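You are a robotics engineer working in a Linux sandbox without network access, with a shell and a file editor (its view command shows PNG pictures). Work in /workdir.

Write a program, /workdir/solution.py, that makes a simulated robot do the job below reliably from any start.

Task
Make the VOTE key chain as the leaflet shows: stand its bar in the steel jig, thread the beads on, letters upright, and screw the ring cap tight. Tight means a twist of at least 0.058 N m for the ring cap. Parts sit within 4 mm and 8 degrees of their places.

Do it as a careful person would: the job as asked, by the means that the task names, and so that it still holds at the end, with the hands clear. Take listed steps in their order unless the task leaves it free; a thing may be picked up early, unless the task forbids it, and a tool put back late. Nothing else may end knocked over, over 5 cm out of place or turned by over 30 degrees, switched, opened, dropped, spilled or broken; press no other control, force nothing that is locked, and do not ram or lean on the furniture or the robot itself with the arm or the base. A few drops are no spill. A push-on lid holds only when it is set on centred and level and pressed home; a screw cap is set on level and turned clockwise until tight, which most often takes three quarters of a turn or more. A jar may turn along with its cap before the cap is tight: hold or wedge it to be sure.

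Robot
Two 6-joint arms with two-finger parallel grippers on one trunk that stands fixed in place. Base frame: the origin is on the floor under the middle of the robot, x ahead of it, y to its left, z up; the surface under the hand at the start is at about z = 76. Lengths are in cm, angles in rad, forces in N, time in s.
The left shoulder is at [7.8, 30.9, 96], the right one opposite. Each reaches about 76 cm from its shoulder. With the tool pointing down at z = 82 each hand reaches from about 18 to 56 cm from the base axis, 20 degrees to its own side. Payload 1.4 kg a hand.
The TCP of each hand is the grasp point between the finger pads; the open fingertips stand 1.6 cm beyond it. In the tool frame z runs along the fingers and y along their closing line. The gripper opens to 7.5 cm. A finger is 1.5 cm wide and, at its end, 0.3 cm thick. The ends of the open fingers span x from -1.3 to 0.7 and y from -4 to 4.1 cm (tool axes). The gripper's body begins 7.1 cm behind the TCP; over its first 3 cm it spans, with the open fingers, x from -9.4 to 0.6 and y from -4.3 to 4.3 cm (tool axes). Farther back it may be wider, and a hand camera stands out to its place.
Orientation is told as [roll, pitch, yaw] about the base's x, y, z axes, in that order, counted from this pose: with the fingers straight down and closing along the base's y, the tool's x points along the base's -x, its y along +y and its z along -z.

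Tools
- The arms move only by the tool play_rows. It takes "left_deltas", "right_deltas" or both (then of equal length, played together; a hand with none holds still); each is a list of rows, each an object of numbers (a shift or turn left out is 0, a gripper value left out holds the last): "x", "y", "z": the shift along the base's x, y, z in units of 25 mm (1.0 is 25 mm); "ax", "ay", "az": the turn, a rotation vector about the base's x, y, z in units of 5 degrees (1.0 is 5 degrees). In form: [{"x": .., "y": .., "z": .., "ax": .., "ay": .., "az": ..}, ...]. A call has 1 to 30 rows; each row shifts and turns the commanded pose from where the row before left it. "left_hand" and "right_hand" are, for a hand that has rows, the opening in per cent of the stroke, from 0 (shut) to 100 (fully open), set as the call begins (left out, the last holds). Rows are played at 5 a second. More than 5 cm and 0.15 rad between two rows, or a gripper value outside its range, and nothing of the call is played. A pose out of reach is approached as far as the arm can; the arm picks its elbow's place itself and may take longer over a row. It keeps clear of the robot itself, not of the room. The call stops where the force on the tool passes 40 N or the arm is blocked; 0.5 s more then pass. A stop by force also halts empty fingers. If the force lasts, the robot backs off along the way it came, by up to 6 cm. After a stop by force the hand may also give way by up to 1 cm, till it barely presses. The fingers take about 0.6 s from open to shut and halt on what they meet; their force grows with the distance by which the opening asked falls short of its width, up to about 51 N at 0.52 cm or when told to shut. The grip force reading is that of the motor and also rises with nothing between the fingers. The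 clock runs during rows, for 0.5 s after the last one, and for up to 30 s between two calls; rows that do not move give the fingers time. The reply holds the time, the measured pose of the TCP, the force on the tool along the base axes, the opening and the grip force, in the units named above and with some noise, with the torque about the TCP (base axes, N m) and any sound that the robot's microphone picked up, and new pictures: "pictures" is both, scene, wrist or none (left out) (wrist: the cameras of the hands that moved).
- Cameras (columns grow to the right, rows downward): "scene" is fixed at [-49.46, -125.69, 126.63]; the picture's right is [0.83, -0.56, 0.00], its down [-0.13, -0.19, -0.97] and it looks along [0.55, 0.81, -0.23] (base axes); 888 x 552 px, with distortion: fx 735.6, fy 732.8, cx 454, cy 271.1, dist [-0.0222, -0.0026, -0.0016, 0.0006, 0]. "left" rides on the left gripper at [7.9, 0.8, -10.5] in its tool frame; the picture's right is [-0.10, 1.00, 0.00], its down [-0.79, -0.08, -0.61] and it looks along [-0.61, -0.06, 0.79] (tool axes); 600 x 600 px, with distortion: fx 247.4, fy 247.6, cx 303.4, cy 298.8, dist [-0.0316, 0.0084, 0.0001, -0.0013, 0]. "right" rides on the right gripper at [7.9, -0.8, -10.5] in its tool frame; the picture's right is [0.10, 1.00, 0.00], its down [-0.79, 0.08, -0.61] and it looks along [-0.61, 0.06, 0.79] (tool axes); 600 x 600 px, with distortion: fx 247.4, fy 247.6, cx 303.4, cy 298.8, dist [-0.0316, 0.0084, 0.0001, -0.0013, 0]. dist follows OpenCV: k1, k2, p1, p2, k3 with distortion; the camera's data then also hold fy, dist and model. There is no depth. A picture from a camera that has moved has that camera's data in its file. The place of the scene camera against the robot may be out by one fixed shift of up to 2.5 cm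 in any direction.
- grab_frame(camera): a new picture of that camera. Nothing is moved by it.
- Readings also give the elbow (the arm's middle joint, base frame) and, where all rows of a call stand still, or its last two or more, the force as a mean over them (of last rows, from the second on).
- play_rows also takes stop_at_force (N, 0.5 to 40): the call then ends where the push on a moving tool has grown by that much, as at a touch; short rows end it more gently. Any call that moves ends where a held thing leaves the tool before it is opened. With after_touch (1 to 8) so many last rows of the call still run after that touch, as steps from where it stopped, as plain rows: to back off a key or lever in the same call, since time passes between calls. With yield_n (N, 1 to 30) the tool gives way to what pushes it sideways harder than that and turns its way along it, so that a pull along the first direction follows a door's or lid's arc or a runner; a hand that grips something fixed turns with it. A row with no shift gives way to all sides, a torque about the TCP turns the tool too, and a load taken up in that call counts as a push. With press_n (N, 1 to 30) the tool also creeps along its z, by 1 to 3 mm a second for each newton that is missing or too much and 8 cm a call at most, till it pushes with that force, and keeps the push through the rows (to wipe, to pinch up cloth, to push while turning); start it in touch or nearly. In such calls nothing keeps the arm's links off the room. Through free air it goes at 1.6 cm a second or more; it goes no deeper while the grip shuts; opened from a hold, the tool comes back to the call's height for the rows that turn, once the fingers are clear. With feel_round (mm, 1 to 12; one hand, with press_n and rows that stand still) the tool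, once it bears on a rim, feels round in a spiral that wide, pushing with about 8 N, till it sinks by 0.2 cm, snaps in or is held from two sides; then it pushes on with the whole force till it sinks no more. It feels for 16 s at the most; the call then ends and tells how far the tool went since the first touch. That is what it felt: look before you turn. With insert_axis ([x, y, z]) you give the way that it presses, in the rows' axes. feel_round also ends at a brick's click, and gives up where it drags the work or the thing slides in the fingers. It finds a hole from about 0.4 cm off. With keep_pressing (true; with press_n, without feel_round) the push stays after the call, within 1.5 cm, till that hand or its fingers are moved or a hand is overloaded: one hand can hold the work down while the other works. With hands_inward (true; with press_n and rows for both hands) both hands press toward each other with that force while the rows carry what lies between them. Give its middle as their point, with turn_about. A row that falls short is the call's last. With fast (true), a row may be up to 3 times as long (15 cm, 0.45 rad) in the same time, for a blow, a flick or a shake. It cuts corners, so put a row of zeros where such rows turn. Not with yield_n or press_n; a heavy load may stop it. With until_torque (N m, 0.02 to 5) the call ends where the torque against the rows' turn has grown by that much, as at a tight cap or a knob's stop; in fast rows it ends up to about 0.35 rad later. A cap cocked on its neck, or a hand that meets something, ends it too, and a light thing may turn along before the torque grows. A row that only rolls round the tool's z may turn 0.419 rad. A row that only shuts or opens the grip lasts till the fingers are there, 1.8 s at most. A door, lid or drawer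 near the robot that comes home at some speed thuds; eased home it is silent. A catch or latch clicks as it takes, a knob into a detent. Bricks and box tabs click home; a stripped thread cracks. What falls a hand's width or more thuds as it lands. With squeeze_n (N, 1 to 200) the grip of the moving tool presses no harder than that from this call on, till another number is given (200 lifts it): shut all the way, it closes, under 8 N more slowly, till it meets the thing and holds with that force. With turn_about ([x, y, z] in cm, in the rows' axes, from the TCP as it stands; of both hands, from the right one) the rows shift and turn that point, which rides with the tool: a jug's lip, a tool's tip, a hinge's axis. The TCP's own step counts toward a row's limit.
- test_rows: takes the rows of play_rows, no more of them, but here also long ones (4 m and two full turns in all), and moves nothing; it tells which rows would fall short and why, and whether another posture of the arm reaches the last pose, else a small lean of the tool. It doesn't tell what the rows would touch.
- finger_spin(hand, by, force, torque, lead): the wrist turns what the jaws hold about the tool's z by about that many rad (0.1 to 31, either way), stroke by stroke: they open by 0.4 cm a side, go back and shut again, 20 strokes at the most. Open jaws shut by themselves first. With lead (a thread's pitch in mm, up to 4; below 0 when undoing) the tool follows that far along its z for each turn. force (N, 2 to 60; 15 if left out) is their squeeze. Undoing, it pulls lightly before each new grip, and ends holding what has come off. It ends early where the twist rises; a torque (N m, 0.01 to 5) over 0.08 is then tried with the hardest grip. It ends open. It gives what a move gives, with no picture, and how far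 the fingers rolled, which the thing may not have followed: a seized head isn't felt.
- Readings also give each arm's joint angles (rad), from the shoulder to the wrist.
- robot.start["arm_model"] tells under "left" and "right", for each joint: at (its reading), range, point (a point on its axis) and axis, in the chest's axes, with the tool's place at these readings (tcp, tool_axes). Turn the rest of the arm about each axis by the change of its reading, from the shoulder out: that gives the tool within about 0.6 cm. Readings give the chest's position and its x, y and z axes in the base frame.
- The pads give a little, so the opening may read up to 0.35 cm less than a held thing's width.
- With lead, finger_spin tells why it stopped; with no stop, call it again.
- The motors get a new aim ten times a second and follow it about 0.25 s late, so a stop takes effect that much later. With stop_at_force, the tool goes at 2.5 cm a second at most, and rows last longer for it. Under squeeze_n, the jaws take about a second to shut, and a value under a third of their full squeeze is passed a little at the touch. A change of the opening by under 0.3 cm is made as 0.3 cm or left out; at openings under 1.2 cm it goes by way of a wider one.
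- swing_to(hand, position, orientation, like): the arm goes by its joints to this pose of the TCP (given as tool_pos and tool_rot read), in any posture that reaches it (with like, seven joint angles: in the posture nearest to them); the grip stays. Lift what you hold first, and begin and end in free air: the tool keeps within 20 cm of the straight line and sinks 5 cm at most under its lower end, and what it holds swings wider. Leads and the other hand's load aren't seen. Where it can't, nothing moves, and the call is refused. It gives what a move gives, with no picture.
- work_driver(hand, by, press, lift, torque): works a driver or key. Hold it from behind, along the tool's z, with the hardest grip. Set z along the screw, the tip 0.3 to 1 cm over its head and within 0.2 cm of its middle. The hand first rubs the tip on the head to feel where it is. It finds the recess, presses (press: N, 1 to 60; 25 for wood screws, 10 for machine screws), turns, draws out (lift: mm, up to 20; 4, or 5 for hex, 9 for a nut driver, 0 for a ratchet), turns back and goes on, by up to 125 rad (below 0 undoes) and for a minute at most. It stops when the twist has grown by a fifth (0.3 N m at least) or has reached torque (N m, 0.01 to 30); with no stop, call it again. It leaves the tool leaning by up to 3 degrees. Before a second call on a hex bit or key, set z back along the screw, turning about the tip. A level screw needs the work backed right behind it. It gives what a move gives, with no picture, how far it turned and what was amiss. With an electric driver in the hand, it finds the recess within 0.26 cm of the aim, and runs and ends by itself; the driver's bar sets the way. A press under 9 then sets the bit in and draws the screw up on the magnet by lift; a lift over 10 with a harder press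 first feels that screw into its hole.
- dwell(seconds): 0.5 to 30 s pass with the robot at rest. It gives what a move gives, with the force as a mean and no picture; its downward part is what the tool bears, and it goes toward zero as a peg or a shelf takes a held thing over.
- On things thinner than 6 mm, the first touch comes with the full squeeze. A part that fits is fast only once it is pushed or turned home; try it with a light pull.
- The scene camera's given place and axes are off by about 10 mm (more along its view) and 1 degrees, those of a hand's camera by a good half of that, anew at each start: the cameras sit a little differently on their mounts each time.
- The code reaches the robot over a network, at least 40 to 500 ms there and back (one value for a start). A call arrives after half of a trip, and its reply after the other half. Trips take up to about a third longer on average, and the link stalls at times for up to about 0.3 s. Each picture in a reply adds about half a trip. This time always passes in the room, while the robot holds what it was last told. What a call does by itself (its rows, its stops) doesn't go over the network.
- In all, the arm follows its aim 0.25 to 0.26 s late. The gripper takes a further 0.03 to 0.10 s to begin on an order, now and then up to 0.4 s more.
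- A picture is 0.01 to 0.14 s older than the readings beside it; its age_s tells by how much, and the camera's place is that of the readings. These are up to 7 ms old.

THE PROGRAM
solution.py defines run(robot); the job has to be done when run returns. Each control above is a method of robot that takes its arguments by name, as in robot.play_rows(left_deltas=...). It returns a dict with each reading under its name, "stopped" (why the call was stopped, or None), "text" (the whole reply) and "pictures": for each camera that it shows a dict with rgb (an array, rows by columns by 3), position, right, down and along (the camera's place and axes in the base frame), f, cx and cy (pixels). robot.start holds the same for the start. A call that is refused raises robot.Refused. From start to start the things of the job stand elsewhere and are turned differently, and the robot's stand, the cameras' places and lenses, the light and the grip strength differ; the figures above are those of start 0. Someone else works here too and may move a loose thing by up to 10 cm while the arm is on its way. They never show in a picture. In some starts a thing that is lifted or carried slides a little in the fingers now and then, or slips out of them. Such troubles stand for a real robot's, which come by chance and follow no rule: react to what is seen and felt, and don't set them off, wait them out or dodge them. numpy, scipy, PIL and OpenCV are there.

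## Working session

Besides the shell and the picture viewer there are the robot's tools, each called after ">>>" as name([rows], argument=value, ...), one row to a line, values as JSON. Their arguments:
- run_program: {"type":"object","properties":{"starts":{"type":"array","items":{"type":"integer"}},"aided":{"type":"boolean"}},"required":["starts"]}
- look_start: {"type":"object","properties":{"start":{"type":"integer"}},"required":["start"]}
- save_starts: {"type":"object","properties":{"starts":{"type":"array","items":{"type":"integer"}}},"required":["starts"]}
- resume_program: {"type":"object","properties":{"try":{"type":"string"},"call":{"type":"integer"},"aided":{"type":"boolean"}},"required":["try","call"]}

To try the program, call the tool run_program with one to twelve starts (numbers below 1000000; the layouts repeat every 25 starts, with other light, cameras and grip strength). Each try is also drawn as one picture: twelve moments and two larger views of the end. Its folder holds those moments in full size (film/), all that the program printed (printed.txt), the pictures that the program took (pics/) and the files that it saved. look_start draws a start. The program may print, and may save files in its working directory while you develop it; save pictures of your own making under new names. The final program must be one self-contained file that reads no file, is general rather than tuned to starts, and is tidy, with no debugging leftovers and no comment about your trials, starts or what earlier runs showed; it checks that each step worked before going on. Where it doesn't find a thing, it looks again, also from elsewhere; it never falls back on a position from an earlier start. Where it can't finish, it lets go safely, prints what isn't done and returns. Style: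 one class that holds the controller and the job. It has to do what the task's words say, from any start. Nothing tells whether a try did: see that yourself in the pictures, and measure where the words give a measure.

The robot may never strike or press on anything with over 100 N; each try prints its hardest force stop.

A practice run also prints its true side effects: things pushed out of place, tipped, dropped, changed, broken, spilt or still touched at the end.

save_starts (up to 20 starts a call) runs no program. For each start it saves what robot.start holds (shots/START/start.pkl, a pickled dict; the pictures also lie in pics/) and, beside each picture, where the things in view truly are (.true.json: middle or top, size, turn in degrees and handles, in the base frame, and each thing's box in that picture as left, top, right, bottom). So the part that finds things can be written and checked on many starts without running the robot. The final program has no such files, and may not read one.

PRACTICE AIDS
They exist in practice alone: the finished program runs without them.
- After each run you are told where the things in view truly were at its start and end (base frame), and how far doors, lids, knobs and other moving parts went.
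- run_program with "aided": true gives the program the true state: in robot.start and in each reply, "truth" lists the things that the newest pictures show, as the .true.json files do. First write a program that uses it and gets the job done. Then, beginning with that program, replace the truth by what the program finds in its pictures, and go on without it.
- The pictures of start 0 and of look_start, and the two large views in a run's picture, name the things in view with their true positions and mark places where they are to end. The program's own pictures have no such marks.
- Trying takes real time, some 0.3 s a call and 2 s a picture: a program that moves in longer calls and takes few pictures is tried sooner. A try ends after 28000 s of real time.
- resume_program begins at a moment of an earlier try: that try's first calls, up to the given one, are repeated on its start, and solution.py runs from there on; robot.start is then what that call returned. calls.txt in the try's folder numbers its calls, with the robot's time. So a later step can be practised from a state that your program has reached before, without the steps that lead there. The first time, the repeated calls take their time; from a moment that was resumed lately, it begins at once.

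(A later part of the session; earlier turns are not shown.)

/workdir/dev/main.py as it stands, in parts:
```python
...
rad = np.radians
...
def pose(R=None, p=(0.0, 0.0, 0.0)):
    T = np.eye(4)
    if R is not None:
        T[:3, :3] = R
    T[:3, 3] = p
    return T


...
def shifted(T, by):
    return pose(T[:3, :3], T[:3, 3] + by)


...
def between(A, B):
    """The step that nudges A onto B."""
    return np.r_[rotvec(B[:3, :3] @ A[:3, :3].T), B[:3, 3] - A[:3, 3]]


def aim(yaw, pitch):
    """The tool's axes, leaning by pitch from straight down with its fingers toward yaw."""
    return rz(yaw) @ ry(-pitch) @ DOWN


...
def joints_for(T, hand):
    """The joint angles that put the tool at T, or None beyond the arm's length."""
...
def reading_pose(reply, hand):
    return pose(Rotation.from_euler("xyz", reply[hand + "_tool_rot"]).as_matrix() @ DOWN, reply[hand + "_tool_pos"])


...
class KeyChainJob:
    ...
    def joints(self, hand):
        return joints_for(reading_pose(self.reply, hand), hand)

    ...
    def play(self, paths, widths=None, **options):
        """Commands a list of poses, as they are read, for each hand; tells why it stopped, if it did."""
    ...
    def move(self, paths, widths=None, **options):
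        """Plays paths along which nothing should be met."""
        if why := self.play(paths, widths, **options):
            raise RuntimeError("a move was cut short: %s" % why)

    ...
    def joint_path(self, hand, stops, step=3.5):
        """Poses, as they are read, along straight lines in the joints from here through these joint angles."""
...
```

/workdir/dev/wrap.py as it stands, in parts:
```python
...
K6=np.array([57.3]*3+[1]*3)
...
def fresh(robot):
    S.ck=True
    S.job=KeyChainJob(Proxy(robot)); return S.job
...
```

```bash
cd /workdir/dev; cat p7.py; cat wrap.py
```

```text
    # ------------------------------------------------------------ working at the jig

    def post_observer(self, hand, target, working):
        """Stands the other hand where it sees target slantwise from beyond this one's fingers, clear of these poses."""
        def dislike(sight):
            return 2.5 * abs(abs(wrap(heading(sight) - own)) - rad(128)) + 0.8 * abs(dip(sight) - rad(20))

        own = heading(target - (working[0] @ self.eye(hand))[:3, 3])
        balls = [thinned(*self.balls(hand, T, 3.0)) for T in working]
        T = self.viewpoint(OTHER[hand], target, 15.0, dislike, tuple(map(np.concatenate, zip(*balls))))[1]
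        way = None if T is None else self.route(OTHER[hand], T, self.width(OTHER[hand]))
        if way is None:
            self.park(OTHER[hand])
        else:
            self.move({OTHER[hand]: self.joint_path(OTHER[hand], way)})
        return way is not None

    def mark_shift(self, view, hand, mark, *within):
        """The shift that makes a view show a mark in its place, past the load of this hand, or None."""
        return misplacement(masked(view, apply(self.held_pose(hand), corners_of(self.load[hand].name))), mark, *within)

    def sight_load(self, hand, mark, watched):
        """Finds out where the held part truly is against a mark: by the hand's own camera, and how far off by the other."""
        own, load, other = self.see_load(hand), self.load[hand], OTHER[hand]
        if (shift := self.mark_shift(own, hand, mark, 0.6, 0.6)) is None:
            raise RuntimeError("the jig is no longer where it was")
        self.bias[hand], self.bias[other] = self.bias[hand] + shift, np.zeros(3)
        if watched and (shift := self.mark_shift(side := self.snap(other), hand, mark, 0.9, 0.3)) is not None:
            self.bias[other], held = shift, self.held_pose(hand)
            away = sight_axes(own, apply(held, load.grasp.point))[2]
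            right, down, _ = sight_axes(self.located(side), apply(held, load.grasp.point))
            shift, score = track(model_of(load.name), side, held, np.array([0.7 * away, 0.4 * down]), 0.04)
            if score > 0.31 and abs(away @ right) > 0.3:
                self.bias[hand] = self.bias[hand] + away * (shift @ right) / (away @ right)

    def pushes_aside(self, hand, mark, watched):
        """Whether the held bead has pushed the bar aside, as a round one does that misses it."""
        for eye in [hand] + [OTHER[hand]] * watched:
            shift = self.mark_shift(view := self.snap(eye), hand, mark, 1.2, 0.3)
            if shift is not None and abs(shift @ sight_axes(view, apply(mark.T, mark.point))[0]) > 0.32:
                return True
        return False

    def feed(self, hand, mouth, end, mark, push, least, within):
        """Lines the held part up over mouth, its pose where it meets its mate, and gets it in by least or more."""
        name, over = self.load[hand].name, shifted(mouth, APPROACH * UP)
        self.travel(hand, self.carrying(hand, over))
        sight = apply(mark.T, mark.point) - (self.carrying(hand, mouth) @ self.eye(hand))[:3, 3]
        gap = np.clip(0.45 + 0.9 * np.tan(dip(sight)), 0.7, 0.7 if name == "bar" else 1.3)
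        working = [self.carrying(hand, T) for T in (mouth, over, end)]
        watched = self.post_observer(hand, apply(mark.T, mark.point) + UP, working)
        # The hand's own camera can't tell near from far, so later tries aim a little short and a little beyond.
        for beyond in (0.0, 0.0, -2.2, 2.2):
            aside = beyond * within * unit(sight * [1, 1, 0])
            standing = shifted(mouth, aside + gap * UP)
            self.slide(hand, self.carrying(hand, over), self.carrying(hand, standing), step=0.4)
            for _ in range(4):
                self.sight_load(hand, mark, watched)
                off = between(self.held_pose(hand), standing)
                if norm(off[3:5]) < within and abs(off[5]) < 0.35 and norm(off[:3]) < rad(2):
                    break
                self.lower(hand, self.carrying(hand, standing))
            self.lower(hand, self.carrying(hand, shifted(mouth, aside - push * UP)), push + gap - 0.1, 0.2)
            sunk = self.held_pose(hand)[2, 3] < mouth[2, 3] - least
            if sunk and not (kind_of(name) == "round" and self.pushes_aside(hand, mark, watched)):
                self.placed, self.load[hand].seated = len(self.mounted) + 1, True
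                return watched
        self.slide(hand, self.carrying(hand, over))
        raise RuntimeError("the %s won't go into place" % name)

    def seat(self, name, T):
        """The pose of a part in its place on the jig, turned about the bar as it is at T."""
        R = rz(heading(T[:3, 0])) @ CUBE_SIDES[int(T[2, 2] < 0)]
        if name == "bar":
            jig = self.parts["jig"]
            R = rz(-wrap(heading(T[:3, 0]) - heading(jig[:3, 0]), np.pi / 2)) @ R
            return pose(R, apply(jig, -SOCKET_DEPTH * UP))
        depth = min(PITCH * self.turned / (2 * np.pi), THREAD) * (name == "cap")
        return pose(R, apply(self.parts["bar"], (seat_height(name) - depth) * UP))

    def leave(self, hand, watched):
        """Lets the held part go into its seat and checks that it is there."""
        name = self.load[hand].name
        self.let_go(hand, self.seat(name, self.held_pose(hand)))
        if not self.check_seated(name, [self.snap(eye) for eye in [hand] + [OTHER[hand]] * watched]):
            raise RuntimeError("the %s is not to be seen in its place" % name)

    def check_seated(self, name, views, least=0.25):
        """Counts a part as mounted if these views, or else new ones, show it in its seat, and notes its turn there."""
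        seat = self.seat(name, self.parts.get(name, self.parts["jig"]))
        model = functools.partial(bar_model, SOCKET_DEPTH) if name == "bar" else model_of(name)
        turns = {"cube": np.arange(-30, 46, 15), "cap": np.arange(-75, 91, 15)}.get(kind_of(name), [0])
        for look in range(2):
            if look or len(views) < 2:
                views = self.inspect(seat[:3, 3] + 2.0 * UP * (name == "bar"), 3, reach=14.0, slope=rad(30), apart=1.0)
            if len(views) > 1:
                options = best_of(model, views, seat[:3, 3], [seat[:3, :3] @ rz(rad(turn)) for turn in turns],
                                  grid_of(0.15, 0.15), 0.12, 2, reach=14.0 if name == "bar" else 5.0)
                T, score = best_fit(model, views, options, sway=(0.01, 0.01, 0.12, 0.12, 0.12, 0.15), trust=0.03)
                if score > least and norm(T[:3, 3] - seat[:3, 3]) < 0.5:
                    self.parts[name] = self.seat(name, T)
                    self.placed = ORDER.index(name) + 1
                    self.mounted = ORDER[:self.placed]
                    return True
        return False

    def bar_tip(self):
        """The bar's tip as a mark to line parts up with."""
        bar, near = self.parts["bar"], [name for name in self.mounted[1:] if seat_height(name) > BAR_LENGTH - 5.0]
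        beads = [(model_of(name), inv(bar) @ self.parts[name]) for name in near]
        covered = max([BAR_LENGTH - 5.0] + [seat_height(name) + half_height(name) for name in near])
        return Record(model=functools.partial(stack_model, beads, covered), T=bar, point=BAR_LENGTH * UP)

    # ------------------------------------------------------------ the steps of the job

    def stand_bar(self):
        jig = self.parts["jig"]
        goals = [(jig @ pose(rz(yaw), -SOCKET_DEPTH * UP), 0.0) for yaw in YAWS[::6]]
        hand, end = self.fetch("bar", goals, jig[2, 3] + APPROACH)
        socket = Record(model=jig_model, T=jig, point=np.zeros(3))
        watched = self.feed(hand, shifted(end, SOCKET_DEPTH * UP), end, socket, SOCKET_DEPTH, SOCKET_DEPTH - 0.5, 0.07)
        self.leave(hand, watched)

    def thread(self, name):
        """Leads a bead down the bar, letter upright and square with the jig, as far as the hand has room."""
        bar, lowest, mouth = self.parts["bar"], seat_height(name) + 0.25, BAR_LENGTH + half_height(name)
        sides = CUBE_SIDES[:1] if name in ("V", "T", "E") else CUBE_SIDES[:2]
        turns = [rz(yaw + AHEAD) @ side for side in sides for yaw in (YAWS[::6] if name in LETTERS else YAWS)]
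        drops = [drop for drop in (0.0, 1.5, 3.0) if drop == 0 or lowest + drop < mouth - 4.0]
        goals = [(bar @ pose(R, (lowest + drop) * UP), drop * (1.0 if name in LETTERS else 0.6)) for R in turns for drop in drops]
        hand, end = self.fetch(name, goals, bar[2, 3] + mouth + APPROACH)
        watched = self.feed(hand, pose(end[:3, :3], apply(bar, mouth * UP)), end, self.bar_tip(), 1.1, 0.6, 0.14)
        self.play({hand: self.line_path(hand, [self.carrying(hand, end)], 0.4)}, stop_at_force=20.0)
        self.leave(hand, watched)

    def skew(self, name):
        return wrap(heading(self.parts[name][:3, 0]) - heading(self.parts["bar"][:3, 0]) - AHEAD, np.pi / 2)

    def square_up(self, name):
        """Turns the topmost cube square with the jig, if a second look too shows that it has come down askew."""
        if abs(self.skew(name)) < rad(4) or not self.check_seated(name, []) or abs(self.skew(name)) < rad(4):
            return
        T, boxes = self.parts[name], self.obstacles([name])
        square = pose(rz(-self.skew(name)) @ T[:3, :3], T[:3, 3])
        holds = self.holds_at(name, T, holds_of(name, ["right"]), boxes, HOVER)
        for _, option in sorted(holds.values(), key=lambda hold: hold[0])[:4]:
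            if (self.effort("right", square @ option.T, option.opening, boxes, HOVER) is not None
                    and self.try_travel("right", shifted(T @ option.T, HOVER * UP), option.opening)):
                self.take_hold(name, "right", option, HOVER)
                self.mounted, self.load["right"].seated = self.mounted[:-1], True
                self.slide("right", self.carrying("right", shifted(square, 0.1 * UP)))
                return self.leave("right", False)

    def set_cap(self):
        """Sets the cap on the bar's tip, where it rests by itself."""
        bar, self.turned = self.parts["bar"], 0.0
        goals = [(bar @ pose(rz(yaw), (BAR_LENGTH - 0.35) * UP), 0.0) for yaw in YAWS]
        hand, end = self.fetch("cap", goals, bar[2, 3] + BAR_LENGTH + APPROACH, HANDS)
        mouth = pose(end[:3, :3], apply(bar, BAR_LENGTH * UP))
        self.leave(hand, self.feed(hand, mouth, end, self.bar_tip(), CAP_MOUTH + 0.15, 0.25, 0.09))

    def longest_stroke(self):
        """The grasp on the ring from which the right hand turns the cap best, and by how many degrees."""
        cap, boxes, found = self.parts["cap"], self.obstacles(["cap"]), []
        for option in grasps_for("cap"):
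            if "ring" in option.key[0] and (cost := self.effort("right", cap @ option.T, option.opening, boxes, RING_HOVER)):
                def reaches(turn):
                    T = cap @ pose(rz(-rad(turn))) @ option.T
                    return (min(self.slack("right", T), self.slack("right", shifted(T, RING_HOVER * UP))) > 0.03
                            and self.room("right", T, option.opening, boxes) > 0.8)

                most = 180 if option.key[0] == "ring flat" else 90
                arc = max(itertools.takewhile(reaches, range(0, most + 1, 10)), default=0)
                found.append((arc - 5 * cost + 0.2 * most, arc, option))
        _, arc, option = max(found, key=lambda stroke: stroke[0] if stroke[1] >= 20 else -np.inf, default=(0, 0, None))
        if arc < 20:
            raise RuntimeError("the cap can't be turned where the jig stands")
        return option, arc

    def twist(self, cap, start, end):
        """Turns the held cap clockwise from start to end degrees beyond that pose; tells where the torque stopped it."""
        stops = [self.carrying("right", cap @ pose(rz(-rad(turn)), -0.2 * UP)) for turn in np.arange(end, start + 3, -6)[::-1]]
        why = self.play({"right": self.line_path("right", stops, 0.5)}, until_torque=TWIST)
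        if why and "torque" not in why:
            raise RuntimeError("a turn was cut short: %s" % why)
        return np.degrees(wrap(-heading((inv(cap) @ self.held_pose("right"))[:3, 0]) - np.pi / 2)) + 90 if why else None

    def screw_cap(self):
        """Screws the cap down stroke by stroke, until it twice refuses to turn on."""
        self.park("left")
        for _ in range(40):
            option, arc = self.longest_stroke()
            cap = self.parts["cap"]
            self.attempt = ("cap", ("right", option.key))
            self.take_hold("cap", "right", option, RING_HOVER, FIRM)
            self.load["right"].T, self.load["right"].seated = inv(option.T), True
            stop = self.twist(cap, 0, arc)
            if stop is not None and stop < arc - 30:
                again = self.twist(cap, stop, arc)
                self.tight = again is not None and again < stop + 25
                stop = again
            turn = rad(arc if stop is None else stop)
            self.turned += turn
            self.let_go("right", self.seat("cap", cap @ pose(rz(-turn))))
            if self.tight:
                return
        raise RuntimeError("the cap doesn't get tight")

    # ------------------------------------------------------------ the whole job

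    def work(self):
        self.survey()
        for hand, load in self.load.items():
            if load is not None and self.setbacks[load.name] % 2 == 0:
                self.set_aside(hand)
                self.find_again(load.name)
        for name in ORDER[len(self.mounted):]:
            if name == "bar":
                self.stand_bar()
            elif name == "cap":
                self.set_cap()
            else:
                self.thread(name)
            if name in LETTERS:
                self.square_up(name)
        self.screw_cap()

    def recover(self):
        """After a trouble, lets go of what is on the jig or lost, and gets both hands into free air."""
        self.setbacks.update([self.attempt, self.attempt[0]])
        self.attempt, self.mounted = (None, None), self.mounted[:len(ORDER) - 1]
        for hand, load in self.load.items():
            if load is not None and load.seated:
                self.let_go(hand, self.seat(load.name, self.held_pose(hand)))
            elif load is not None and not self.holds(hand):
                self.load[hand] = None
                del self.parts[load.name]
        for hand in HANDS * (self.leaflet is not None):
            if self.room(hand, self.tool(hand), self.width(hand), self.obstacles()) < 1.5:
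                self.withdraw(hand)

    def stand_clear(self):
        for hand in HANDS * (self.leaflet is not None):
            if self.load[hand] is not None:
                self.set_aside(hand)
            self.park(hand)

    def tried(self, step):
        """Whether a step ran to its end."""
        try:
            step()
        except (RuntimeError, self.robot.Refused) as trouble:
            print("Trouble: %s." % trouble)
            return False
        return True

    def run(self):
        for _ in range(12):
            if self.tried(self.work):
                break
            self.tried(self.recover)
        self.tried(self.stand_clear)
        left = ["put on the " + name for name in ORDER[len(self.mounted):]] + ["tighten the cap"] * (not self.tight)
        print("Not done: %s." % ", ".join(left) if left else "The key chain is made and its cap is tight.")


def run(robot):
    KeyChainJob(robot).run()
import os; os.environ['OMP_NUM_THREADS']='1'; os.environ['OPENBLAS_NUM_THREADS']='1'
import sys,time,pickle,traceback,glob; sys.path.insert(0,'/workdir/dev')
import main as M
from main import *
cv2.setNumThreads(1)
np.set_printoptions(suppress=True,precision=2,linewidth=200)
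K6=np.array([57.3]*3+[1]*3)
NAMES={'V':'blue v bead','O':'silver o bead','T':'red t bead','E':'gold e bead','round':'round bead','cap':'ring cap','jig':'beading jig','bar':'key chain bar'}
S=Record(calls=0,depth=0,t=0,truth=[],all={},ov=0,draw=False,f=None,snaps=0,ck=False,job=None)
def log(*a):
    if S.f is None: S.f=open('log.txt','a')
    print('%4d %6.1f c%5.1f'%(S.calls,S.t,time.process_time()),'  '*S.depth,*a,file=S.f,flush=True)
def draw(v,model,T,half,n=200,c=None,T0=None):
    c=T[:3,3] if c is None else c
    d=unit(c-v.T[:3,3]); r=unit(np.cross(d,UP)); dn=np.cross(d,r); g=np.linspace(-half,half,n)
    im=cv2.remap(v.rgb,project(v,c+g[None,:,None]*r+g[:,None,None]*dn).astype(np.float32),None,cv2.INTER_CUBIC)
    for TT,col in ((T0,(255,0,255)),(T,(0,255,0))):
      if model and TT is not None:
        rows=model(apply(inv(TT),v.T[:3,3])); L=(apply(TT,rows[:,:3])-v.T[:3,3])@np.array([r,dn,d]).T
        uv=(L[:,:2]/L[:,2:]*norm(c-v.T[:3,3])+half)/(2*half)*(n-1)
        for p in uv[::2 if col[0] else 1]:
            if abs(p).max()<3000: cv2.circle(im,tuple(np.int32(p*16)),10,col,-1,cv2.LINE_AA,4)
    return im
def mname(m): return getattr(m,'__name__',None) or m.func.__name__+str(m.args)
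_fit=M.fit
def fit_logged(model,views,T,*a,**k):
    R,s=_fit(model,views,T,*a,**k)
    if S.draw and sys._getframe(1).f_code.co_name not in('<listcomp>','<genexpr>','search','best_fit','find_jig'):
        p=model(apply(inv(R),views[0].T[:3,3]))[:,:3]; mid=(p.min(0)+p.max(0))/2; half=norm(p-mid,axis=1).max()+0.7
        S.ov+=1; ims=[draw(v,model,R,half,220,apply(R,mid),T) for v in views[:3]]
        im=np.ascontiguousarray(np.hstack(ims)); cv2.putText(im,'%d %.2f'%(S.ov,s),(3,14),0,0.5,(255,120,0),1,cv2.LINE_AA)
        cv2.imwrite('ov%03d.jpg'%S.ov,im[:,:,::-1],[cv2.IMWRITE_JPEG_QUALITY,92])
        log('fit ov%d'%S.ov,mname(model),''.join(v.hand[0] for v in views),'s=%.2f'%s,'turn',between(T,R)[:3]*57.3,'shift',apply(R,mid)-apply(T,mid))
    return R,s
M.fit=fit_logged
_track=M.track
def track_logged(model,view,T,shifts,*a,**k):
    d,s=_track(model,view,T,shifts,*a,**k); R=shifted(T,d)
    if S.draw:
        mid,half=extent(model,view,R); S.ov+=1
        im=np.ascontiguousarray(draw(view,model,R,half+0.7,220,apply(R,mid),T)); cv2.putText(im,'%d %.2f'%(S.ov,s),(3,14),0,0.5,(255,120,0),1,cv2.LINE_AA)
        cv2.imwrite('ov%03d.jpg'%S.ov,im[:,:,::-1],[cv2.IMWRITE_JPEG_QUALITY,92])
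        log('fit ov%d'%S.ov,mname(model)[:22],view.hand[0],'s=%.2f'%s,'turn 0.0','shift',d*10,'rda',sight_axes(view,apply(T,mid))@d*10)
    return d,s
M.track=track_logged
class Proxy:
    def __init__(s,robot): s.r=robot; s.start=robot.start; s.Refused=robot.Refused; s.note(robot.start)
    def note(s,r):
        S.t=r.get('time_s',S.t)
        if r.get('truth'):
            S.truth=[t for t in r['truth'] if 'centre' in t]
            for t in S.truth: S.all[t['name'],tuple(np.round(np.array(t['centre'][:2])/2))]=t
    def __getattr__(s,n):
        f=getattr(s.r,n)
        def g(**k):
            r=f(**k); S.calls+=1; s.note(r)
            if n!='grab_frame':
                h='left' if 'left_deltas' in k and 'right_deltas' not in k else k.get('hand','right')
                if S.draw or r.get('stopped'): log('>',n[:4],h[0],len(k.get(h+'_deltas',[])),{a:(round(b,2) if isinstance(b,float) else b) for a,b in k.items() if 'deltas' not in a} or '','p',np.array(r[h+'_tool_pos']),'tr',np.round((S.job.command[h][:3,3]-r[h+'_tool_pos'])*10).astype(int) if S.job else '','F',np.array(r[h+'_wrist_force']),'M',np.array(r[h+'_ft_torque']),'w',r[h+'_width'],r[h+'_finger_force'],r.get('stopped') or '',[l for l in r['text'].split('\n') if 'sound' in l or 'hear' in l] or '')
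            elif S.draw: log('>snap',k['camera'])
            return r
        return g
def tr(name):
    return [t for t in S.truth if t['name']==NAMES[name.split()[-1]]]
def trs(*names): return ' | '.join('%s %s y%s t%s'%(n,np.array(t['centre']),t.get('yaw'),t.get('tilt')) for n in names for t in tr(n))
def brief(x):
    if isinstance(x,np.ndarray):
        if x.shape==(4,4): return '[%s z%s]'%(x[:3,3],x[:3,2])
        return str(x) if x.size<7 else 'arr'
    if isinstance(x,(list,tuple)): return '(%s)'%','.join(map(brief,x)) if len(x)<4 else 'list%d'%len(x)
    if isinstance(x,Record): return '{%s}'%' '.join('%s=%s'%(k,brief(v)) for k,v in vars(x).items() if k in('hand','key','grasp','to','final','opening','name','cost','kind','score','place'))
    if isinstance(x,set): return "set"
    if isinstance(x,float): return '%.2f'%x
    return mname(x) if callable(x) else str(x)
QUIET={'missing','is_vacant','enter','located','seat','skew','mark_shift','outlook','whim','snap','eye','joints','tool_at','tool','joints_to_read','slack','width','play','joint_path','line_path','obstacles','is_held','room','other_balls','effort','holds_at','held_pose','carrying','snap','slide','tiles','travel','route','viewpoint','anchored','settle','grip','spots','try_travel','move','shift_views','backward','lower','inspect','balls','holds','bar_tip','tried','run','work'}
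def wrapm(n,f):
    def g(self,*a,**k):
        log(n,*map(brief,a)); S.depth+=1
        if n=='survey': S.draw=False
        try: r=f(self,*a,**k)
        except Exception as e:
            if S.depth==1: log('!!',repr(e),'@','>'.join(x.name for x in traceback.extract_tb(e.__traceback__) if x.name!='g')); S.draw=True
            raise
        finally: S.depth-=1
        if r is not None and r is not True: log(' =',n,brief(r))
        if n in('see_load','confirm','sight_load') and S.truth:
            nm=self.load[a[0]].name if n!='confirm' else a[0]
            log('   truth',belief(self,nm,self.held_pose(a[0]) if n!='confirm' else self.parts[nm]),'|',belief(self,'bar',self.parts['bar']) if self.mounted else '')
        if n=='survey':
            r0=compare(self); S.draw=True
        if n in('survey','thread','stand_bar','set_cap') and S.ck: save(self,n+str(len(self.mounted))+'_%d'%S.calls)
        if n in('thread','stand_bar','set_cap','screw_cap','square_up') and S.truth: log('   TRUTH',' | '.join(belief(self,m,self.parts[m]) for m in ['jig']+self.mounted))
        return r
    return g
for n,f in list(vars(KeyChainJob).items()):
    if callable(f) and not n.startswith('_') and n not in QUIET: setattr(KeyChainJob,n,wrapm(n,f))
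def gauge(j):
    tb=[t for k,t in S.all.items() if k[0]=='bead board']
    if not tb: return None
    tb=tb[0]; dy=wrap(heading(j.board[:3,0])-rad(tb['yaw']),np.pi)
    return pose(rz(dy),j.board[:3,3]*[1,1,0])@pose(p=-np.array(tb['centre'])*[1,1,0])
def mid(n,T): return apply(T,{'bar':(0,0,6.4),'cap':(0,0,2.15),'jig':(0,0,-1.1)}.get(n,(0,0,0)))
def belief(j,n,T):
    if getattr(j,'G',None) is None or not tr(n): return ''
    t=min(tr(n),key=lambda t:norm(mid(n,T)-apply(j.G,t['centre'])))
    return '%s%s y%s t%s err%s dyaw%.0f tilt%.0f'%(n,np.array(t['centre']),t.get('yaw'),t.get('tilt'),np.round((mid(n,T)-apply(j.G,t['centre']))*10,1),np.degrees(wrap(heading(T[:3,0])-heading(j.G[:3,0])-rad(t.get('yaw') or 0),np.pi/2)),np.degrees(np.arccos(min(1,T[2,2]))))
_snap=KeyChainJob.snap
def snap(self,hand):
    v=_snap(self,hand)
    if S.draw:
        d=dict(vars(v)); d['rgb']=cv2.imencode('.png',v.rgb,[cv2.IMWRITE_PNG_COMPRESSION,1])[1]; d['clear']=cv2.imencode('.png',v.clear)[1]
        pickle.dump(dict(view=d,truth=S.truth,G=getattr(self,'G',None),parts=self.parts,load=self.load,tools={h:self.tool(h) for h in HANDS},widths={h:self.width(h) for h in HANDS},mounted=self.mounted),open('v%04d.pkl'%S.calls,'wb'))
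    return v
KeyChainJob.snap=snap
def save(j,tag):
    d={k:v for k,v in vars(j).items() if k not in('robot','views','pairs','high')}
    d['reply']={k:v for k,v in d['reply'].items() if k!='pictures'}
    pickle.dump((d,S.calls,S.ov),open('ck_%s.pkl'%tag,'wb')); log('CHECKPOINT',tag,'call',S.calls)
def defaults(d):
    d.setdefault('mounted',[]); d.setdefault('lead',{h:np.zeros(3) for h in HANDS}); d.setdefault('calibrated',True)
    return dict(dict(misses=[],bias={h:np.zeros(3) for h in HANDS},placed=len(d['mounted']),turned=0.0,tight=False,attempt=(None,None),setbacks=collections.Counter(),random=np.random.default_rng(0)),**d)
def restore(robot,path):
    j=KeyChainJob.__new__(KeyChainJob); d,S.calls,ov=pickle.load(open(path,'rb')); vars(j).update(defaults(d)); j.views=[]; j.pairs=[]; j.high=[]
    j.robot=Proxy(robot); S.job=j; S.ck=S.draw=True
    if 'right_tool_pos' in robot.start: j.reply=robot.start
    return j
def fresh(robot):
    S.ck=True
    S.job=KeyChainJob(Proxy(robot)); return S.job
def compare(j):
    tb=[t for k,t in S.all.items() if k[0]=='bead board']
    if not tb: return
    tb=tb[0]; dy=wrap(heading(j.board[:3,0])-rad(tb['yaw']),np.pi)
    G=pose(rz(dy),j.board[:3,3]*[1,1,0])@pose(p=-np.array(tb['centre'])*[1,1,0]); out=[]
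    A,B=[],[]
    for n,T in j.parts.items():
        t=min((t['centre'] for k,t in S.all.items() if k[0]==NAMES[n.split()[-1]]),key=lambda c:norm(mid(n,T)-apply(G,c)),default=None)
        if t is not None and n!='cap' and norm(mid(n,T)-apply(G,t))<0.8: A+=[t]*(1+2*(n=='jig')); B+=[mid(n,T)]*(1+2*(n=='jig'))
    if len(A)>4:
        A,B=np.array(A)*[1,1,0],np.array(B)*[1,1,0]; a,b=A-A.mean(0),B-B.mean(0)
        R=rz(np.arctan2(np.cross(a,b)[:,2].sum(),(a*b).sum())); G=pose(R,B.mean(0)-R@A.mean(0))
    for n,T in j.parts.items():
        c=apply(T,{'bar':(0,0,6.4),'cap':(0,0,2.15),'jig':(0,0,-1.1)}.get(n,(0,0,0)))
        e=min((c-apply(G,t['centre']) for k,t in S.all.items() if k[0]==NAMES[n.split()[-1]]),key=norm,default=np.full(3,9.))
        out.append('%s %s'%(n,np.round(e*10).astype(int)))
    j.G=G; log('ERR mm',' '.join(out)); return ' '.join(out)
def guarded(f):
    def run(robot):
        try: f(robot)
        except Exception: log(traceback.format_exc()); print(traceback.format_exc()[-400:])
        print('calls',S.calls,'t %.0f cpu %.0f'%(S.t,time.process_time()))
    return run
```

```bash
cd /workdir; for s in 13 16 18; do echo == $s; grep '!!' runs/030_start$s/log.txt | cut -c1-220; done; cat dev/seg.sh; bash dev/seg.sh 030_start13 490 515 200
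```

```text
== 13
  99  228.9 c113.8    !! RuntimeError('the first round could not be taken where it was') @ thread>fetch>pick>take_hold
 511 1069.9 c353.4    !! RuntimeError("the way leads out of the arm's reach") @ screw_cap>let_go>slide>line_path
 618 1290.4 c394.7    !! RuntimeError('a move was cut short: out of reach') @ screw_cap>let_go>slide>move
 722 1498.6 c432.0    !! RuntimeError('a move was cut short: out of reach') @ screw_cap>let_go>slide>move
== 16
 266  616.6 c176.3    !! RuntimeError('no way to take the cap') @ set_cap>fetch>plan
 349  845.6 c261.5    !! RuntimeError('a move was cut short: stopped in row 1 (right hand): the held thing left the tool; the commanded pose is now the measured one') @ set_cap>fetch>pick>take_hold>grip>move
 421  993.6 c333.0    !! RuntimeError('no way to take the cap') @ set_cap>fetch>plan
== 18
 148  300.6 c139.7    !! RuntimeError('the T could not be taken where it was') @ thread>fetch>pick>take_hold
# seg.sh RUN a b [width]: the log between two calls, shortened
awk -v a=$2 -v b=$3 '$1>=a && $1<=b' /workdir/runs/$1/log.txt | grep -v '>snap\|CHECKP' | sed 's/ *[0-9.]* c *[0-9.]*  */ /; s/| bar\[.*//; s/opening=//; s/  */ /g; s/ M \[[^]]*\]//; s/ turn 0.0 shift \[[^]]*\]//; s/> play //' | cut -c1-${4:-170}
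 490 r 4 p [46.4 -8.2 92.94] tr [1 1 0] F [4.4 2. 1.9] w 2.97 0.1 
 490 confirm cap right 0.25
 491 fit ov153 cap_model r s=0.42 rda [ 1.35 0.05 -0. ]
 491 truth cap[46.9 -8.8 91.1] y34.0 t0 err[ 0. -0.8 0.5] dyaw-0 tilt0 
 492 r 4 p [46.37 -8.13 92.78] tr [1 1 1] F [4.2 2.3 1. ] w 2.97 0.1 
 492 confirm cap right 0.25
 493 fit ov154 cap_model r s=0.45 rda [0.63 0.21 0.01]
 493 truth cap[46.9 -8.8 91.1] y34.0 t0 err[ 0. -0.8 0.5] dyaw-0 tilt0 
 493 = close_in True
 494 r 1 {'squeeze_n': 5.0, 'right_hand': 0.0} p [46.36 -8.06 92.83] tr [1 1 0] F [1.9 0.7 2. ] w 0.21 7.8 
 495 r 1 {'squeeze_n': 50.0, 'right_hand': 0.0} p [46.34 -8.02 92.83] tr [1 0 0] F [-2.4 -2.5 0.4] w 0.18 57.8 
 495 twist [[ 46.33 -10.55 89. ] z[0. 0. 1.]] 0 100
 496 r 17 {'until_torque': 0.08} p [46.99 -7.9 92.77] tr [ 0 -2 -1] F [4.3 3. 6.8] w 0.18 57.7 
 496 let_go right [[ 46.33 -10.55 88.98] z[0. 0. 1.]]
 497 r 1 {'right_hand': 38.13} p [46.97 -7.98 92.71] tr [ 0 -1 0] F [-4.6 -1.9 -0.9] w 2.88 0.1 
 498 r 8 p [47.48 -7.56 96.31] tr [-5 -3 -1] F [-6.4 -3.3 -2.8] w 2.88 0.1 
 498 longest_stroke
 498 = longest_stroke ({key=(ring flat,25) 2.86 cost=0.00},180)
 498 take_hold cap right {key=(ring flat,25) 2.86 cost=0.00} 3.50 50.00
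 499 r 30 {'right_hand': 38.13} p [45.93 -8.72 96.42] tr [ 3 2 -1] F [-4.4 -2.2 -1.9] w 2.88 0.1 
 500 r 2 {'right_hand': 38.13} p [45.93 -8.72 96.42] tr [ 3 2 -1] F [-4.7 -2.3 -1.3] w 2.88 0.0 
 500 close_in cap right [[ 46.36 -10.65 92.57] z[-0.05 0.12 -0.99]]
 500 confirm cap right 0.70
 501 fit ov155 cap_model r s=0.49 rda [-1.17 -1.89 -0.1 ]
 501 truth cap[46.9 -8.8 91.1] y-66.0 t0 err[ 0. -0.8 0.3] dyaw-0 tilt0 
 502 r 3 p [46.12 -8.96 94.88] tr [ 5 3 -1] F [1.6 1.7 1.4] w 2.88 0.0 
 502 confirm cap right
 503 fit ov156 cap_model r s=0.48 rda [ 0.32 -0.63 -0.04]
 503 truth cap[46.9 -8.8 91.1] y-66.0 t0 err[ 0. -0.8 0.3] dyaw-0 tilt0 
 504 r 6 p [46.49 -8.85 92.72] tr [4 4 0] F [2.5 2. 1.3] w 2.88 0.1 
 504 confirm cap right 0.25
 505 fit ov157 cap_model r s=0.55 rda [-0. -0.16 -0.01]
 505 truth cap[46.9 -8.8 91.1] y-66.0 t0 err[ 0. -0.8 0.3] dyaw-0 tilt0 
 506 r 4 p [46.6 -8.73 92.96] tr [ 4 3 -2] F [-0.2 -0.1 1.8] w 2.88 0.0 
 506 confirm cap right 0.25
 507 fit ov158 cap_model r s=0.56 rda [0.21 0.26 0.02]
 507 truth cap[46.9 -8.8 91.1] y-66.0 t0 err[ 0. -0.8 0.3] dyaw-0 tilt0 
 507 = close_in True
 508 r 1 {'squeeze_n': 5.0, 'right_hand': 0.0} p [46.49 -8.78 92.71] tr [5 4 1] F [4.2 2.1 1.1] w 0.21 8.3 
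 509 r 1 {'squeeze_n': 50.0, 'right_hand': 0.0} p [46.5 -8.79 92.7 ] tr [5 4 1] F [0. 0.2 0.1] w 0.18 57.8 
 509 twist [[ 46.33 -10.55 88.98] z[0. 0. 1.]] 0 180
 510 r 30 {'until_torque': 0.08} p [47.33 -8.03 92.53] tr [3 0 0] F [4.8 3. 4.4] w 0.18 57.7 
 510 let_go right [[ 46.33 -10.55 88.93] z[0. 0. 1.]]
 511 r 1 {'right_hand': 38.13} p [47.14 -8.2 92.31] tr [5 1 2] F [-1. 0.9 -0.7] w 2.88 0.1 
 511 !! RuntimeError("the way leads out of the arm's reach") @ screw_cap>let_go>slide>line_path
 511 recover
 511 withdraw right
 512 r 9 p [47.44 -3.71 92.56] tr [-6 -2 1] F [-7.9 -4.7 -3.3] w 2.88 0.1 
 512 survey
 512 scan
```

```bash
cd /workdir; bash dev/seg.sh 030_start13 598 620 200 | grep -v 'truth\|fit ov\|confirm'; bash dev/seg.sh 030_start13 690 790 200 | grep -v 'truth\|fit ov\|confirm' | grep -v 'recognise\|identify' | tail -60
```

```text
 598 r 1 {'squeeze_n': 5.0, 'right_hand': 0.0} p [46.52 -8.62 92.81] tr [ 0 1 -1] F [1.2 1.5 1.9] w 0.24 9.1 
 599 r 1 {'squeeze_n': 50.0, 'right_hand': 0.0} p [46.55 -8.58 92.81] tr [ 0 0 -1] F [-4.6 -3. -0.1] w 0.18 58.6 
 599 twist [[ 46.37 -10.51 88.93] z[0. 0. 1.]] 0 180
 600 r 30 {'until_torque': 0.08} p [47.16 -8.05 92.71] tr [ 0 -1 -2] F [-1.3 -0.9 0.7] w 0.18 57.9 
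 600 let_go right [[ 46.37 -10.51 88.89] z[0. 0. 1.]]
 601 r 1 {'right_hand': 38.13} p [47.19 -8.08 92.7 ] tr [ 0 -1 -2] F [-4.7 -1.9 -0.8] w 2.88 0.0 
 602 r 8 p [48.15 -7.52 96.48] tr [-10 -5 -2] F [-6.1 -3.6 -3.7] w 2.88 0.2 
 602 longest_stroke
 602 = longest_stroke ({key=(ring flat,25) 2.86 cost=0.00},180)
 602 take_hold cap right {key=(ring flat,25) 2.86 cost=0.00} 3.50 50.00
 603 r 30 {'right_hand': 38.13} p [46.12 -8.97 96.17] tr [4 4 0] F [-4.1 -2.6 -1.8] w 2.88 0.1 
 604 r 2 {'right_hand': 38.13} p [46.12 -8.96 96.17] tr [4 4 0] F [-3.9 -2.6 -2.3] w 2.88 0.0 
 604 close_in cap right [[ 46.41 -10.61 92.48] z[-0.05 0.12 -0.99]]
 606 r 3 p [45.81 -9.13 94.44] tr [7 5 2] F [3.3 2.4 2. ] w 2.88 0.0 
 608 r 7 p [46.35 -8.8 92.81] tr [7 5 0] F [2.7 2.3 1.3] w 2.88 0.1 
 610 r 4 p [46.42 -8.66 92.6 ] tr [7 5 0] F [3.9 2.1 0.8] w 2.88 0.0 
 612 r 4 p [46.46 -8.67 92.59] tr [7 6 1] F [2. 0.7 1.6] w 2.88 0.0 
 613 = close_in True
 614 r 1 {'squeeze_n': 5.0, 'right_hand': 0.0} p [46.37 -8.71 92.6 ] tr [8 6 1] F [3.6 3. 2.8] w 0.21 9.0 
 615 r 1 {'squeeze_n': 50.0, 'right_hand': 0.0} p [46.27 -8.68 92.58] tr [9 6 1] F [3.3 0.8 3.8] w 0.18 57.9 
 615 twist [[ 46.37 -10.51 88.89] z[0. 0. 1.]] 0 180
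 616 r 30 {'until_torque': 0.08} p [47.26 -8.03 92.44] tr [5 3 0] F [4.9 2.5 3.4] w 0.18 57.4 
 616 let_go right [[ 46.37 -10.51 88.85] z[0. 0. 1.]]
 617 r 1 {'right_hand': 38.13} p [47.15 -8.03 92.44] tr [6 3 0] F [0.3 0.8 0.1] w 2.88 0.1 
 618 r 8 p [48.09 -7.48 95.01] tr [-4 -1 10] F [-7.4 -3.7 -3.4] w 2.88 0.1 
 618 !! RuntimeError('a move was cut short: out of reach') @ screw_cap>let_go>slide>move
 618 recover
 618 withdraw right
 619 r 8 p [45.25 -9.06 97.44] tr [3 2 3] F [ 1.3 0.7 -1.7] w 2.88 0.2 
 619 survey
 619 scan
 691 = close_views list21
 691 take_in list21 list9
 691 map_bench
 691 check_seated cap ()
 697 look_for () (list14,list35)
 697 = look_for ()
 697 ERR mm bar [0 0 0] E [0 0 0] last round [1 1 0] V [0 0 1] T [0 0 1] first round [0 0 0] O [0 0 1] cap [0 0 0] jig [0 0 0]
 697 screw_cap
 697 park left
 697 longest_stroke
 697 = longest_stroke ({key=(ring flat,26) 2.86 cost=0.00},180)
 697 take_hold cap right {key=(ring flat,26) 2.86 cost=0.00} 3.50 50.00
 698 r 14 {'right_hand': 38.13} p [46.41 -8.9 96.01] tr [1 1 0] F [1.7 0.2 0. ] w 2.88 0.0 
 698 close_in cap right [[ 46.44 -10.66 92.42] z[-0.1 0.24 -0.97]]
 700 r 3 p [46.36 -8.87 94.29] tr [2 1 2] F [5.5 2.3 1.4] w 2.88 0.1 
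 702 r 6 p [46.54 -8.71 92.55] tr [1 0 2] F [4.9 2.7 0.8] w 2.88 0.0 
 703 = close_in True
 704 r 1 {'squeeze_n': 5.0, 'right_hand': 0.0} p [46.64 -8.71 92.72] tr [0 0 0] F [-0.9 0.1 -0.2] w 0.21 8.1 
 705 r 1 {'squeeze_n': 50.0, 'right_hand': 0.0} p [46.67 -8.72 92.59] tr [0 0 1] F [5.9 1.9 0.2] w 0.18 57.7 
 705 twist [[ 46.36 -10.47 88.85] z[0. 0. 1.]] 0 180
 706 r 30 {'until_torque': 0.08} p [46.97 -7.99 92.52] tr [2 0 1] F [-5.4 -3.8 -0.1] w 0.18 57.4 
 706 let_go right [[ 46.36 -10.47 88.81] z[0. 0. 1.]]
 707 r 1 {'right_hand': 38.13} p [47.04 -8. 92.58] tr [1 0 0] F [-4.1 -2.7 -0.5] w 2.88 0.1 
 708 r 8 p [47.69 -7.64 96.41] tr [-6 -3 -2] F [-7. -3.8 -4.1] w 2.88 0.0 
 708 longest_stroke
 708 = longest_stroke ({key=(ring flat,25) 2.86 cost=0.00},180)
 708 take_hold cap right {key=(ring flat,25) 2.86 cost=0.00} 3.50 50.00
 709 r 30 {'right_hand': 38.13} p [46.02 -9.05 95.99] tr [4 5 1] F [-5.3 -2.8 -1.5] w 2.88 0.0 
 710 r 2 {'right_hand': 38.13} p [46.02 -9.05 95.99] tr [4 5 1] F [-4.6 -2.3 -2.1] w 2.88 0.1 
 710 close_in cap right [[ 46.4 -10.56 92.4 ] z[-0.05 0.12 -0.99]]
 712 r 3 p [45.99 -9.12 94.39] tr [5 4 1] F [3.2 2.1 2.2] w 2.88 0.0 
 714 r 7 p [46.41 -8.78 92.37] tr [5 4 2] F [5.8 2.9 0.9] w 2.88 0.2 
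 716 r 4 p [46.5 -8.67 92.62] tr [5 4 1] F [1.9 0. 0.8] w 2.88 0.1 
 717 = close_in True
 718 r 1 {'squeeze_n': 5.0, 'right_hand': 0.0} p [46.47 -8.58 92.55] tr [5 3 1] F [5.1 2.7 2.7] w 0.21 8.3 
 719 r 1 {'squeeze_n': 50.0, 'right_hand': 0.0} p [46.47 -8.63 92.57] tr [5 4 1] F [-4.4 -2.8 0.4] w 0.18 57.9 
 719 twist [[ 46.36 -10.47 88.81] z[0. 0. 1.]] 0 180
 720 r 30 {'until_torque': 0.08} p [47.19 -8.04 92.41] tr [4 2 1] F [5.1 3.5 4.7] w 0.18 57.9 
 720 let_go right [[ 46.36 -10.47 88.76] z[0. 0. 1.]]
 721 r 1 {'right_hand': 38.13} p [47.14 -8.06 92.4 ] tr [4 2 1] F [-4.6 -1.9 -1. ] w 2.88 0.1 
 722 r 8 p [47.95 -7.64 95.62] tr [-4 -1 4] F [-5.7 -2.2 -3.3] w 2.88 0.0 
 722 !! RuntimeError('a move was cut short: out of reach') @ screw_cap>let_go>slide>move
 722 recover
 722 withdraw right
 723 r 8 p [45.34 -9.06 98.15] tr [1 0 3] F [4.4 1.9 0.6] w 2.88 0.1 
 723 stand_clear
 723 park right
 724 r 12 p [ 30.69 -41.84 97.18] tr [ 9 5 -2] F [ 2.5 -1.3 1.7] w 2.88 0.0 
 724 park left
```

```bash
cd /workdir/runs/030_start13; ls | head -30; sed -n '598,606p' calls.txt | cut -c1-600; ls pics | tail -3
```

```text
calls.txt
ck_set_cap8_443.pkl
ck_stand_bar1_93.pkl
ck_survey0_64.pkl
ck_survey1_170.pkl
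ck_survey8_590.pkl
ck_survey8_697.pkl
ck_thread2_220.pkl
ck_thread3_245.pkl
ck_thread4_279.pkl
ck_thread5_335.pkl
ck_thread6_363.pkl
ck_thread7_391.pkl
film
film.png
log.txt
ov001.jpg
ov002.jpg
ov003.jpg
ov004.jpg
ov005.jpg
ov006.jpg
ov007.jpg
ov008.jpg
ov009.jpg
ov010.jpg
ov011.jpg
ov012.jpg
ov013.jpg
ov014.jpg
598 1247.8 s play_rows
599 1249.2 s play_rows
600 1257.0 s play_rows
601 1258.1 s play_rows
602 1260.3 s play_rows
603 1267.5 s play_rows
604 1268.5 s play_rows
605 1268.7 s grab_frame
606 1270.1 s play_rows
766_right.png
768_right.json
768_right.png
```

```bash
cd /workdir; cp solution.py dev/sol_dev.py; cat > solution.py <<'E'
import sys; sys.path.insert(0,'/workdir/dev')
from wrap import *
@guarded
def run(robot):
    j=fresh(robot); h='right'
    def show(tag):
        q=np.array(j.reply['right_joint angles']); qc=joints_for(j.command[h],h); qr=j.joints(h)
        print(tag,'tr',np.round(between(reading_pose(j.reply,h),j.command[h])*K6*[1,1,1,10,10,10],1),'q',np.degrees(qr).round(1),'dq',np.degrees(qc-qr).round(1), 'raw',np.degrees(q).round(1) if tag=='a' else '')
    def line(by,n):
        T=j.command[h]; j.play({h:[shifted(T,np.array(by)*k/n) for k in range(1,n+1)]})
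    j.move({'left':j.joint_path('left',[joints_for(pose(aim(0,0.35),[30,42,97]),'left')])})
    T=pose(aim(rad(-67.4),rad(7.5)),[47.0,-8.1,93.2])
    j.move({h:j.joint_path(h,[joints_for(shifted(T,[-4,0,3]),h),joints_for(T,h)])}); show('a')
    for k in range(2):
        line([0,0,3.0],8); show('up')
        j.reply=j.robot.dwell(seconds=1.5); show('dw')
        line([0,0,-3.0],8); show('dn')
        j.reply=j.robot.dwell(seconds=1.5); show('dw')
    for k in range(6): line([0,0,0.5],1); show('u1')
    for k in range(6): line([0,0,-0.5],1); show('d1')
    line([-6,0,0],8); show('in')
    for k in range(2):
        line([0,0,3.0],8); show('up')
        line([0,0,-3.0],8); show('dn')
E
```

```text
(no output)
```

>>> run_program(starts=[13], aided=true)

```text
start 13: the program ran to its end; ended at 45 s after 27 calls; force stops 0; side effects: none; picture: runs/031_start13/film.png
truly, at the start (base frame, cm): beading jig middle [46.9, -8.8, 77.1], turned 106.0 degrees; key chain bar middle [48.6, 6.2, 83.2], turned -90.0 degrees; round bead middle [40.1, 29.9, 76.7], turned 147.0 degrees; gold e bead middle [39.6, 2.2, 76.8], turned 39.0 degrees; red t bead middle [39.6, 20.7, 76.8], turned -6.0 degrees; silver o bead middle [52.1, 29.7, 76.8], turned -145.0 degrees; blue v bead middle [43.3, 22.6, 77.6], turned -127.0 degrees; round bead middle [46.8, 24.4, 77.5], turned 169.0 degrees; ring cap middle [50.9, 12.7, 77.0], turned -60.0 degrees; bead board middle [46.0, 16.0, 77.0], turned -90.0 degrees; key chain leaflet middle [61.0, 5.0, 90.5], turned -90.0 degrees; kitchen scale tare button middle [65.9, 36.5, 77.9], slid to -0.0 (shut 0.0, open 0.2)
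truly, at the end (base frame, cm): beading jig middle [46.9, -8.8, 77.1], turned 106.0 degrees; key chain bar middle [48.6, 6.2, 83.2], turned -90.0 degrees; round bead middle [40.1, 29.9, 76.7], turned 147.0 degrees; gold e bead middle [39.6, 2.2, 76.8], turned 39.0 degrees; red t bead middle [39.6, 20.7, 76.8], turned -6.0 degrees; silver o bead middle [52.1, 29.7, 76.8], turned -145.0 degrees; blue v bead middle [43.3, 22.6, 77.6], turned -127.0 degrees; round bead middle [46.8, 24.4, 77.5], turned 169.0 degrees; ring cap middle [50.9, 12.7, 77.0], turned -60.0 degrees; key chain leaflet middle [61.0, 5.0, 90.5], turned -90.0 degrees; bead board middle [46.0, 16.0, 77.0], turned -90.0 degrees; charm mould left edge middle [74.5, -1.8, 76.2], turned to 0.0 degrees (shut 0.0, open 80.0); stir stick middle [48.4, 68.2, 76.1], turned -94.0 degrees; stir stick middle [51.6, 69.0, 76.1], turned -89.0 degrees; letter mould right edge middle [74.4, 8.2, 76.5], turned to 0.0 degrees (shut 0.0, open 80.0); coaster mould middle [70.0, -33.5, 76.8], turned -90.0 degrees
truly, parts that move: kitchen scale tare button slides from 0 (shut) to 2 (open) mm: -0 at the start, -0 to -0 on the way, -0 at the end; charm mould left edge turns from 0 (shut) to 80 (open) degrees: 0 at the start, 0 to 0 on the way, 0 at the end; letter mould right edge turns from 0 (shut) to 80 (open) degrees: 0 at the start, 0 to 0 on the way, 0 at the end
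 0.   0. ] raw 
dw tr [ 1.8 -3.8  0.  14.3  7.   2.8] q [25.4 46.2 53.8 80.7 -7.2 93. ] dq [ 0.  -0.6  0.5 -4.1 -0.   0. ] raw 
up tr [ 0.  -0.1  0.   0.5  1.1 -0.5] q [25.3 47.  44.8 84.7 -7.2 92.9] dq [ 0.1  0.1 -0.1 -0.1 -0.   0.1] raw 
dw tr [ 0.  -0.1  0.   0.5  1.2 -0.3] q [25.3 47.  44.9 84.7 -7.2 92.9] dq [ 0.1  0.2 -0.2 -0.  -0.   0.1] raw 
dn tr [ 1.8 -3.7 -0.  13.7  7.   1.6] q [25.4 46.3 53.3 81.  -7.2 92.9] dq [ 0.1 -0.7  1.  -4.4  0.   0.1] raw 
dw tr [ 1.8 -3.7 -0.  13.8  7.1  1.7] q [25.4 46.3 53.4 80.9 -7.2 92.9] dq [ 0.1 -0.6  0.9 -4.3  0.   0.1] raw 
u1 tr [ 1.5 -3.1  0.  11.8  6.2  0.5] q [25.4 46.2 52.1 81.6 -7.2 92.9] dq [ 0.1 -0.4  0.8 -3.8  0.   0. ] raw 
u1 tr [ 1.5 -3.1  0.  11.5  5.9  0.9] q [25.4 46.5 50.5 82.9 -7.2 93. ] dq [ 0.  -0.6  0.9 -3.8  0.   0. ] raw 
u1 tr [ 1.5 -3.2 -0.1 12.3  5.9  0.4] q [25.4 46.7 48.9 84.4 -7.2 92.9] dq [-0.  -0.5  1.  -4.   0.   0.1] raw 
u1 tr [ 1.3 -2.5 -0.1 10.   5.1  0.4] q [25.4 46.7 47.7 84.8 -7.3 92.9] dq [ 0.  -0.3  0.5 -3.   0.1  0.1] raw 
u1 tr [ 0.7 -1.3 -0.   5.5  3.1  0.6] q [25.4 46.8 46.6 84.6 -7.2 92.9] dq [ 0.   0.  -0.1 -1.4  0.   0.1] raw 
u1 tr [ 0.2 -0.6 -0.   2.6  2.   1.2] q [25.3 46.9 45.5 84.8 -7.2 92.8] dq [ 0.1  0.3 -0.8 -0.1 -0.   0.1] raw 
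d1 tr [ 0.9 -1.8 -0.   6.8  3.6  2.9] q [25.4 46.9 46.9 84.7 -7.2 92.9] dq [ 0.  -0.1 -0.3 -1.5 -0.   0.1] raw 
d1 tr [ 1.5 -3.1  0.  12.1  6.5  3.7] q [25.3 46.7 48.6 84.7 -7.2 92.9] dq [ 0.1 -0.2 -0.3 -2.9  0.   0. ] raw 
d1 tr [ 1.7 -3.6 -0.  13.8  7.4  3.2] q [25.3 46.6 49.7 84.2 -7.2 92.9] dq [ 0.1 -0.5  0.2 -3.8  0.   0.1] raw 
d1 tr [ 1.8 -3.8  0.  14.5  7.4  3.3] q [25.4 46.4 51.3 82.9 -7.2 92.9] dq [ 0.1 -0.4  0.1 -3.8 -0.   0.1] raw 
d1 tr [ 1.8 -3.8  0.  14.7  7.9  3.2] q [25.3 46.1 53.  81.6 -7.2 92.9] dq [ 0.1 -0.3 -0.1 -3.8  0.   0.1] raw 
d1 tr [ 1.8 -3.8  0.  14.7  7.7  2.9] q [25.3 46.  54.2 80.5 -7.2 92.9] dq [ 0.1 -0.3  0.1 -3.9 -0.   0.1] raw 
in tr [ 1.9 -3.7 -0.3 13.7  7.9  3. ] q [28.9 31.7 77.9 71.5 -7.3 96.2] dq [ 0.1 -0.5  0.3 -3.9 -0.1  0.4] raw 
up tr [ 1.7 -3.5 -0.4 13.4  7.   3.4] q [29.  31.2 71.9 77.7 -7.2 96.1] dq [ 0.  -0.4 -0.1 -3.4 -0.2  0.5] raw 
dn tr [ 1.7 -3.5 -0.2 14.1  7.7  3. ] q [28.9 31.3 78.4 71.  -7.2 96.3] dq [ 0.1 -0.2 -0.3 -3.4 -0.2  0.3] raw 
up tr [ 1.5 -3.1 -0.3 12.9  6.7  2. ] q [29.  31.  72.  77.5 -7.2 96.2] dq [ 0.  -0.1 -0.2 -3.1 -0.2  0.3] raw 
dn tr [ 1.6 -3.3 -0.2 14.   7.8  0.8] q [28.9 31.1 78.4 71.1 -7.2 96.3] dq [ 0.1  0.1 -0.2 -3.5 -0.2  0.3] raw 
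calls 27 t 45 cpu 1
```

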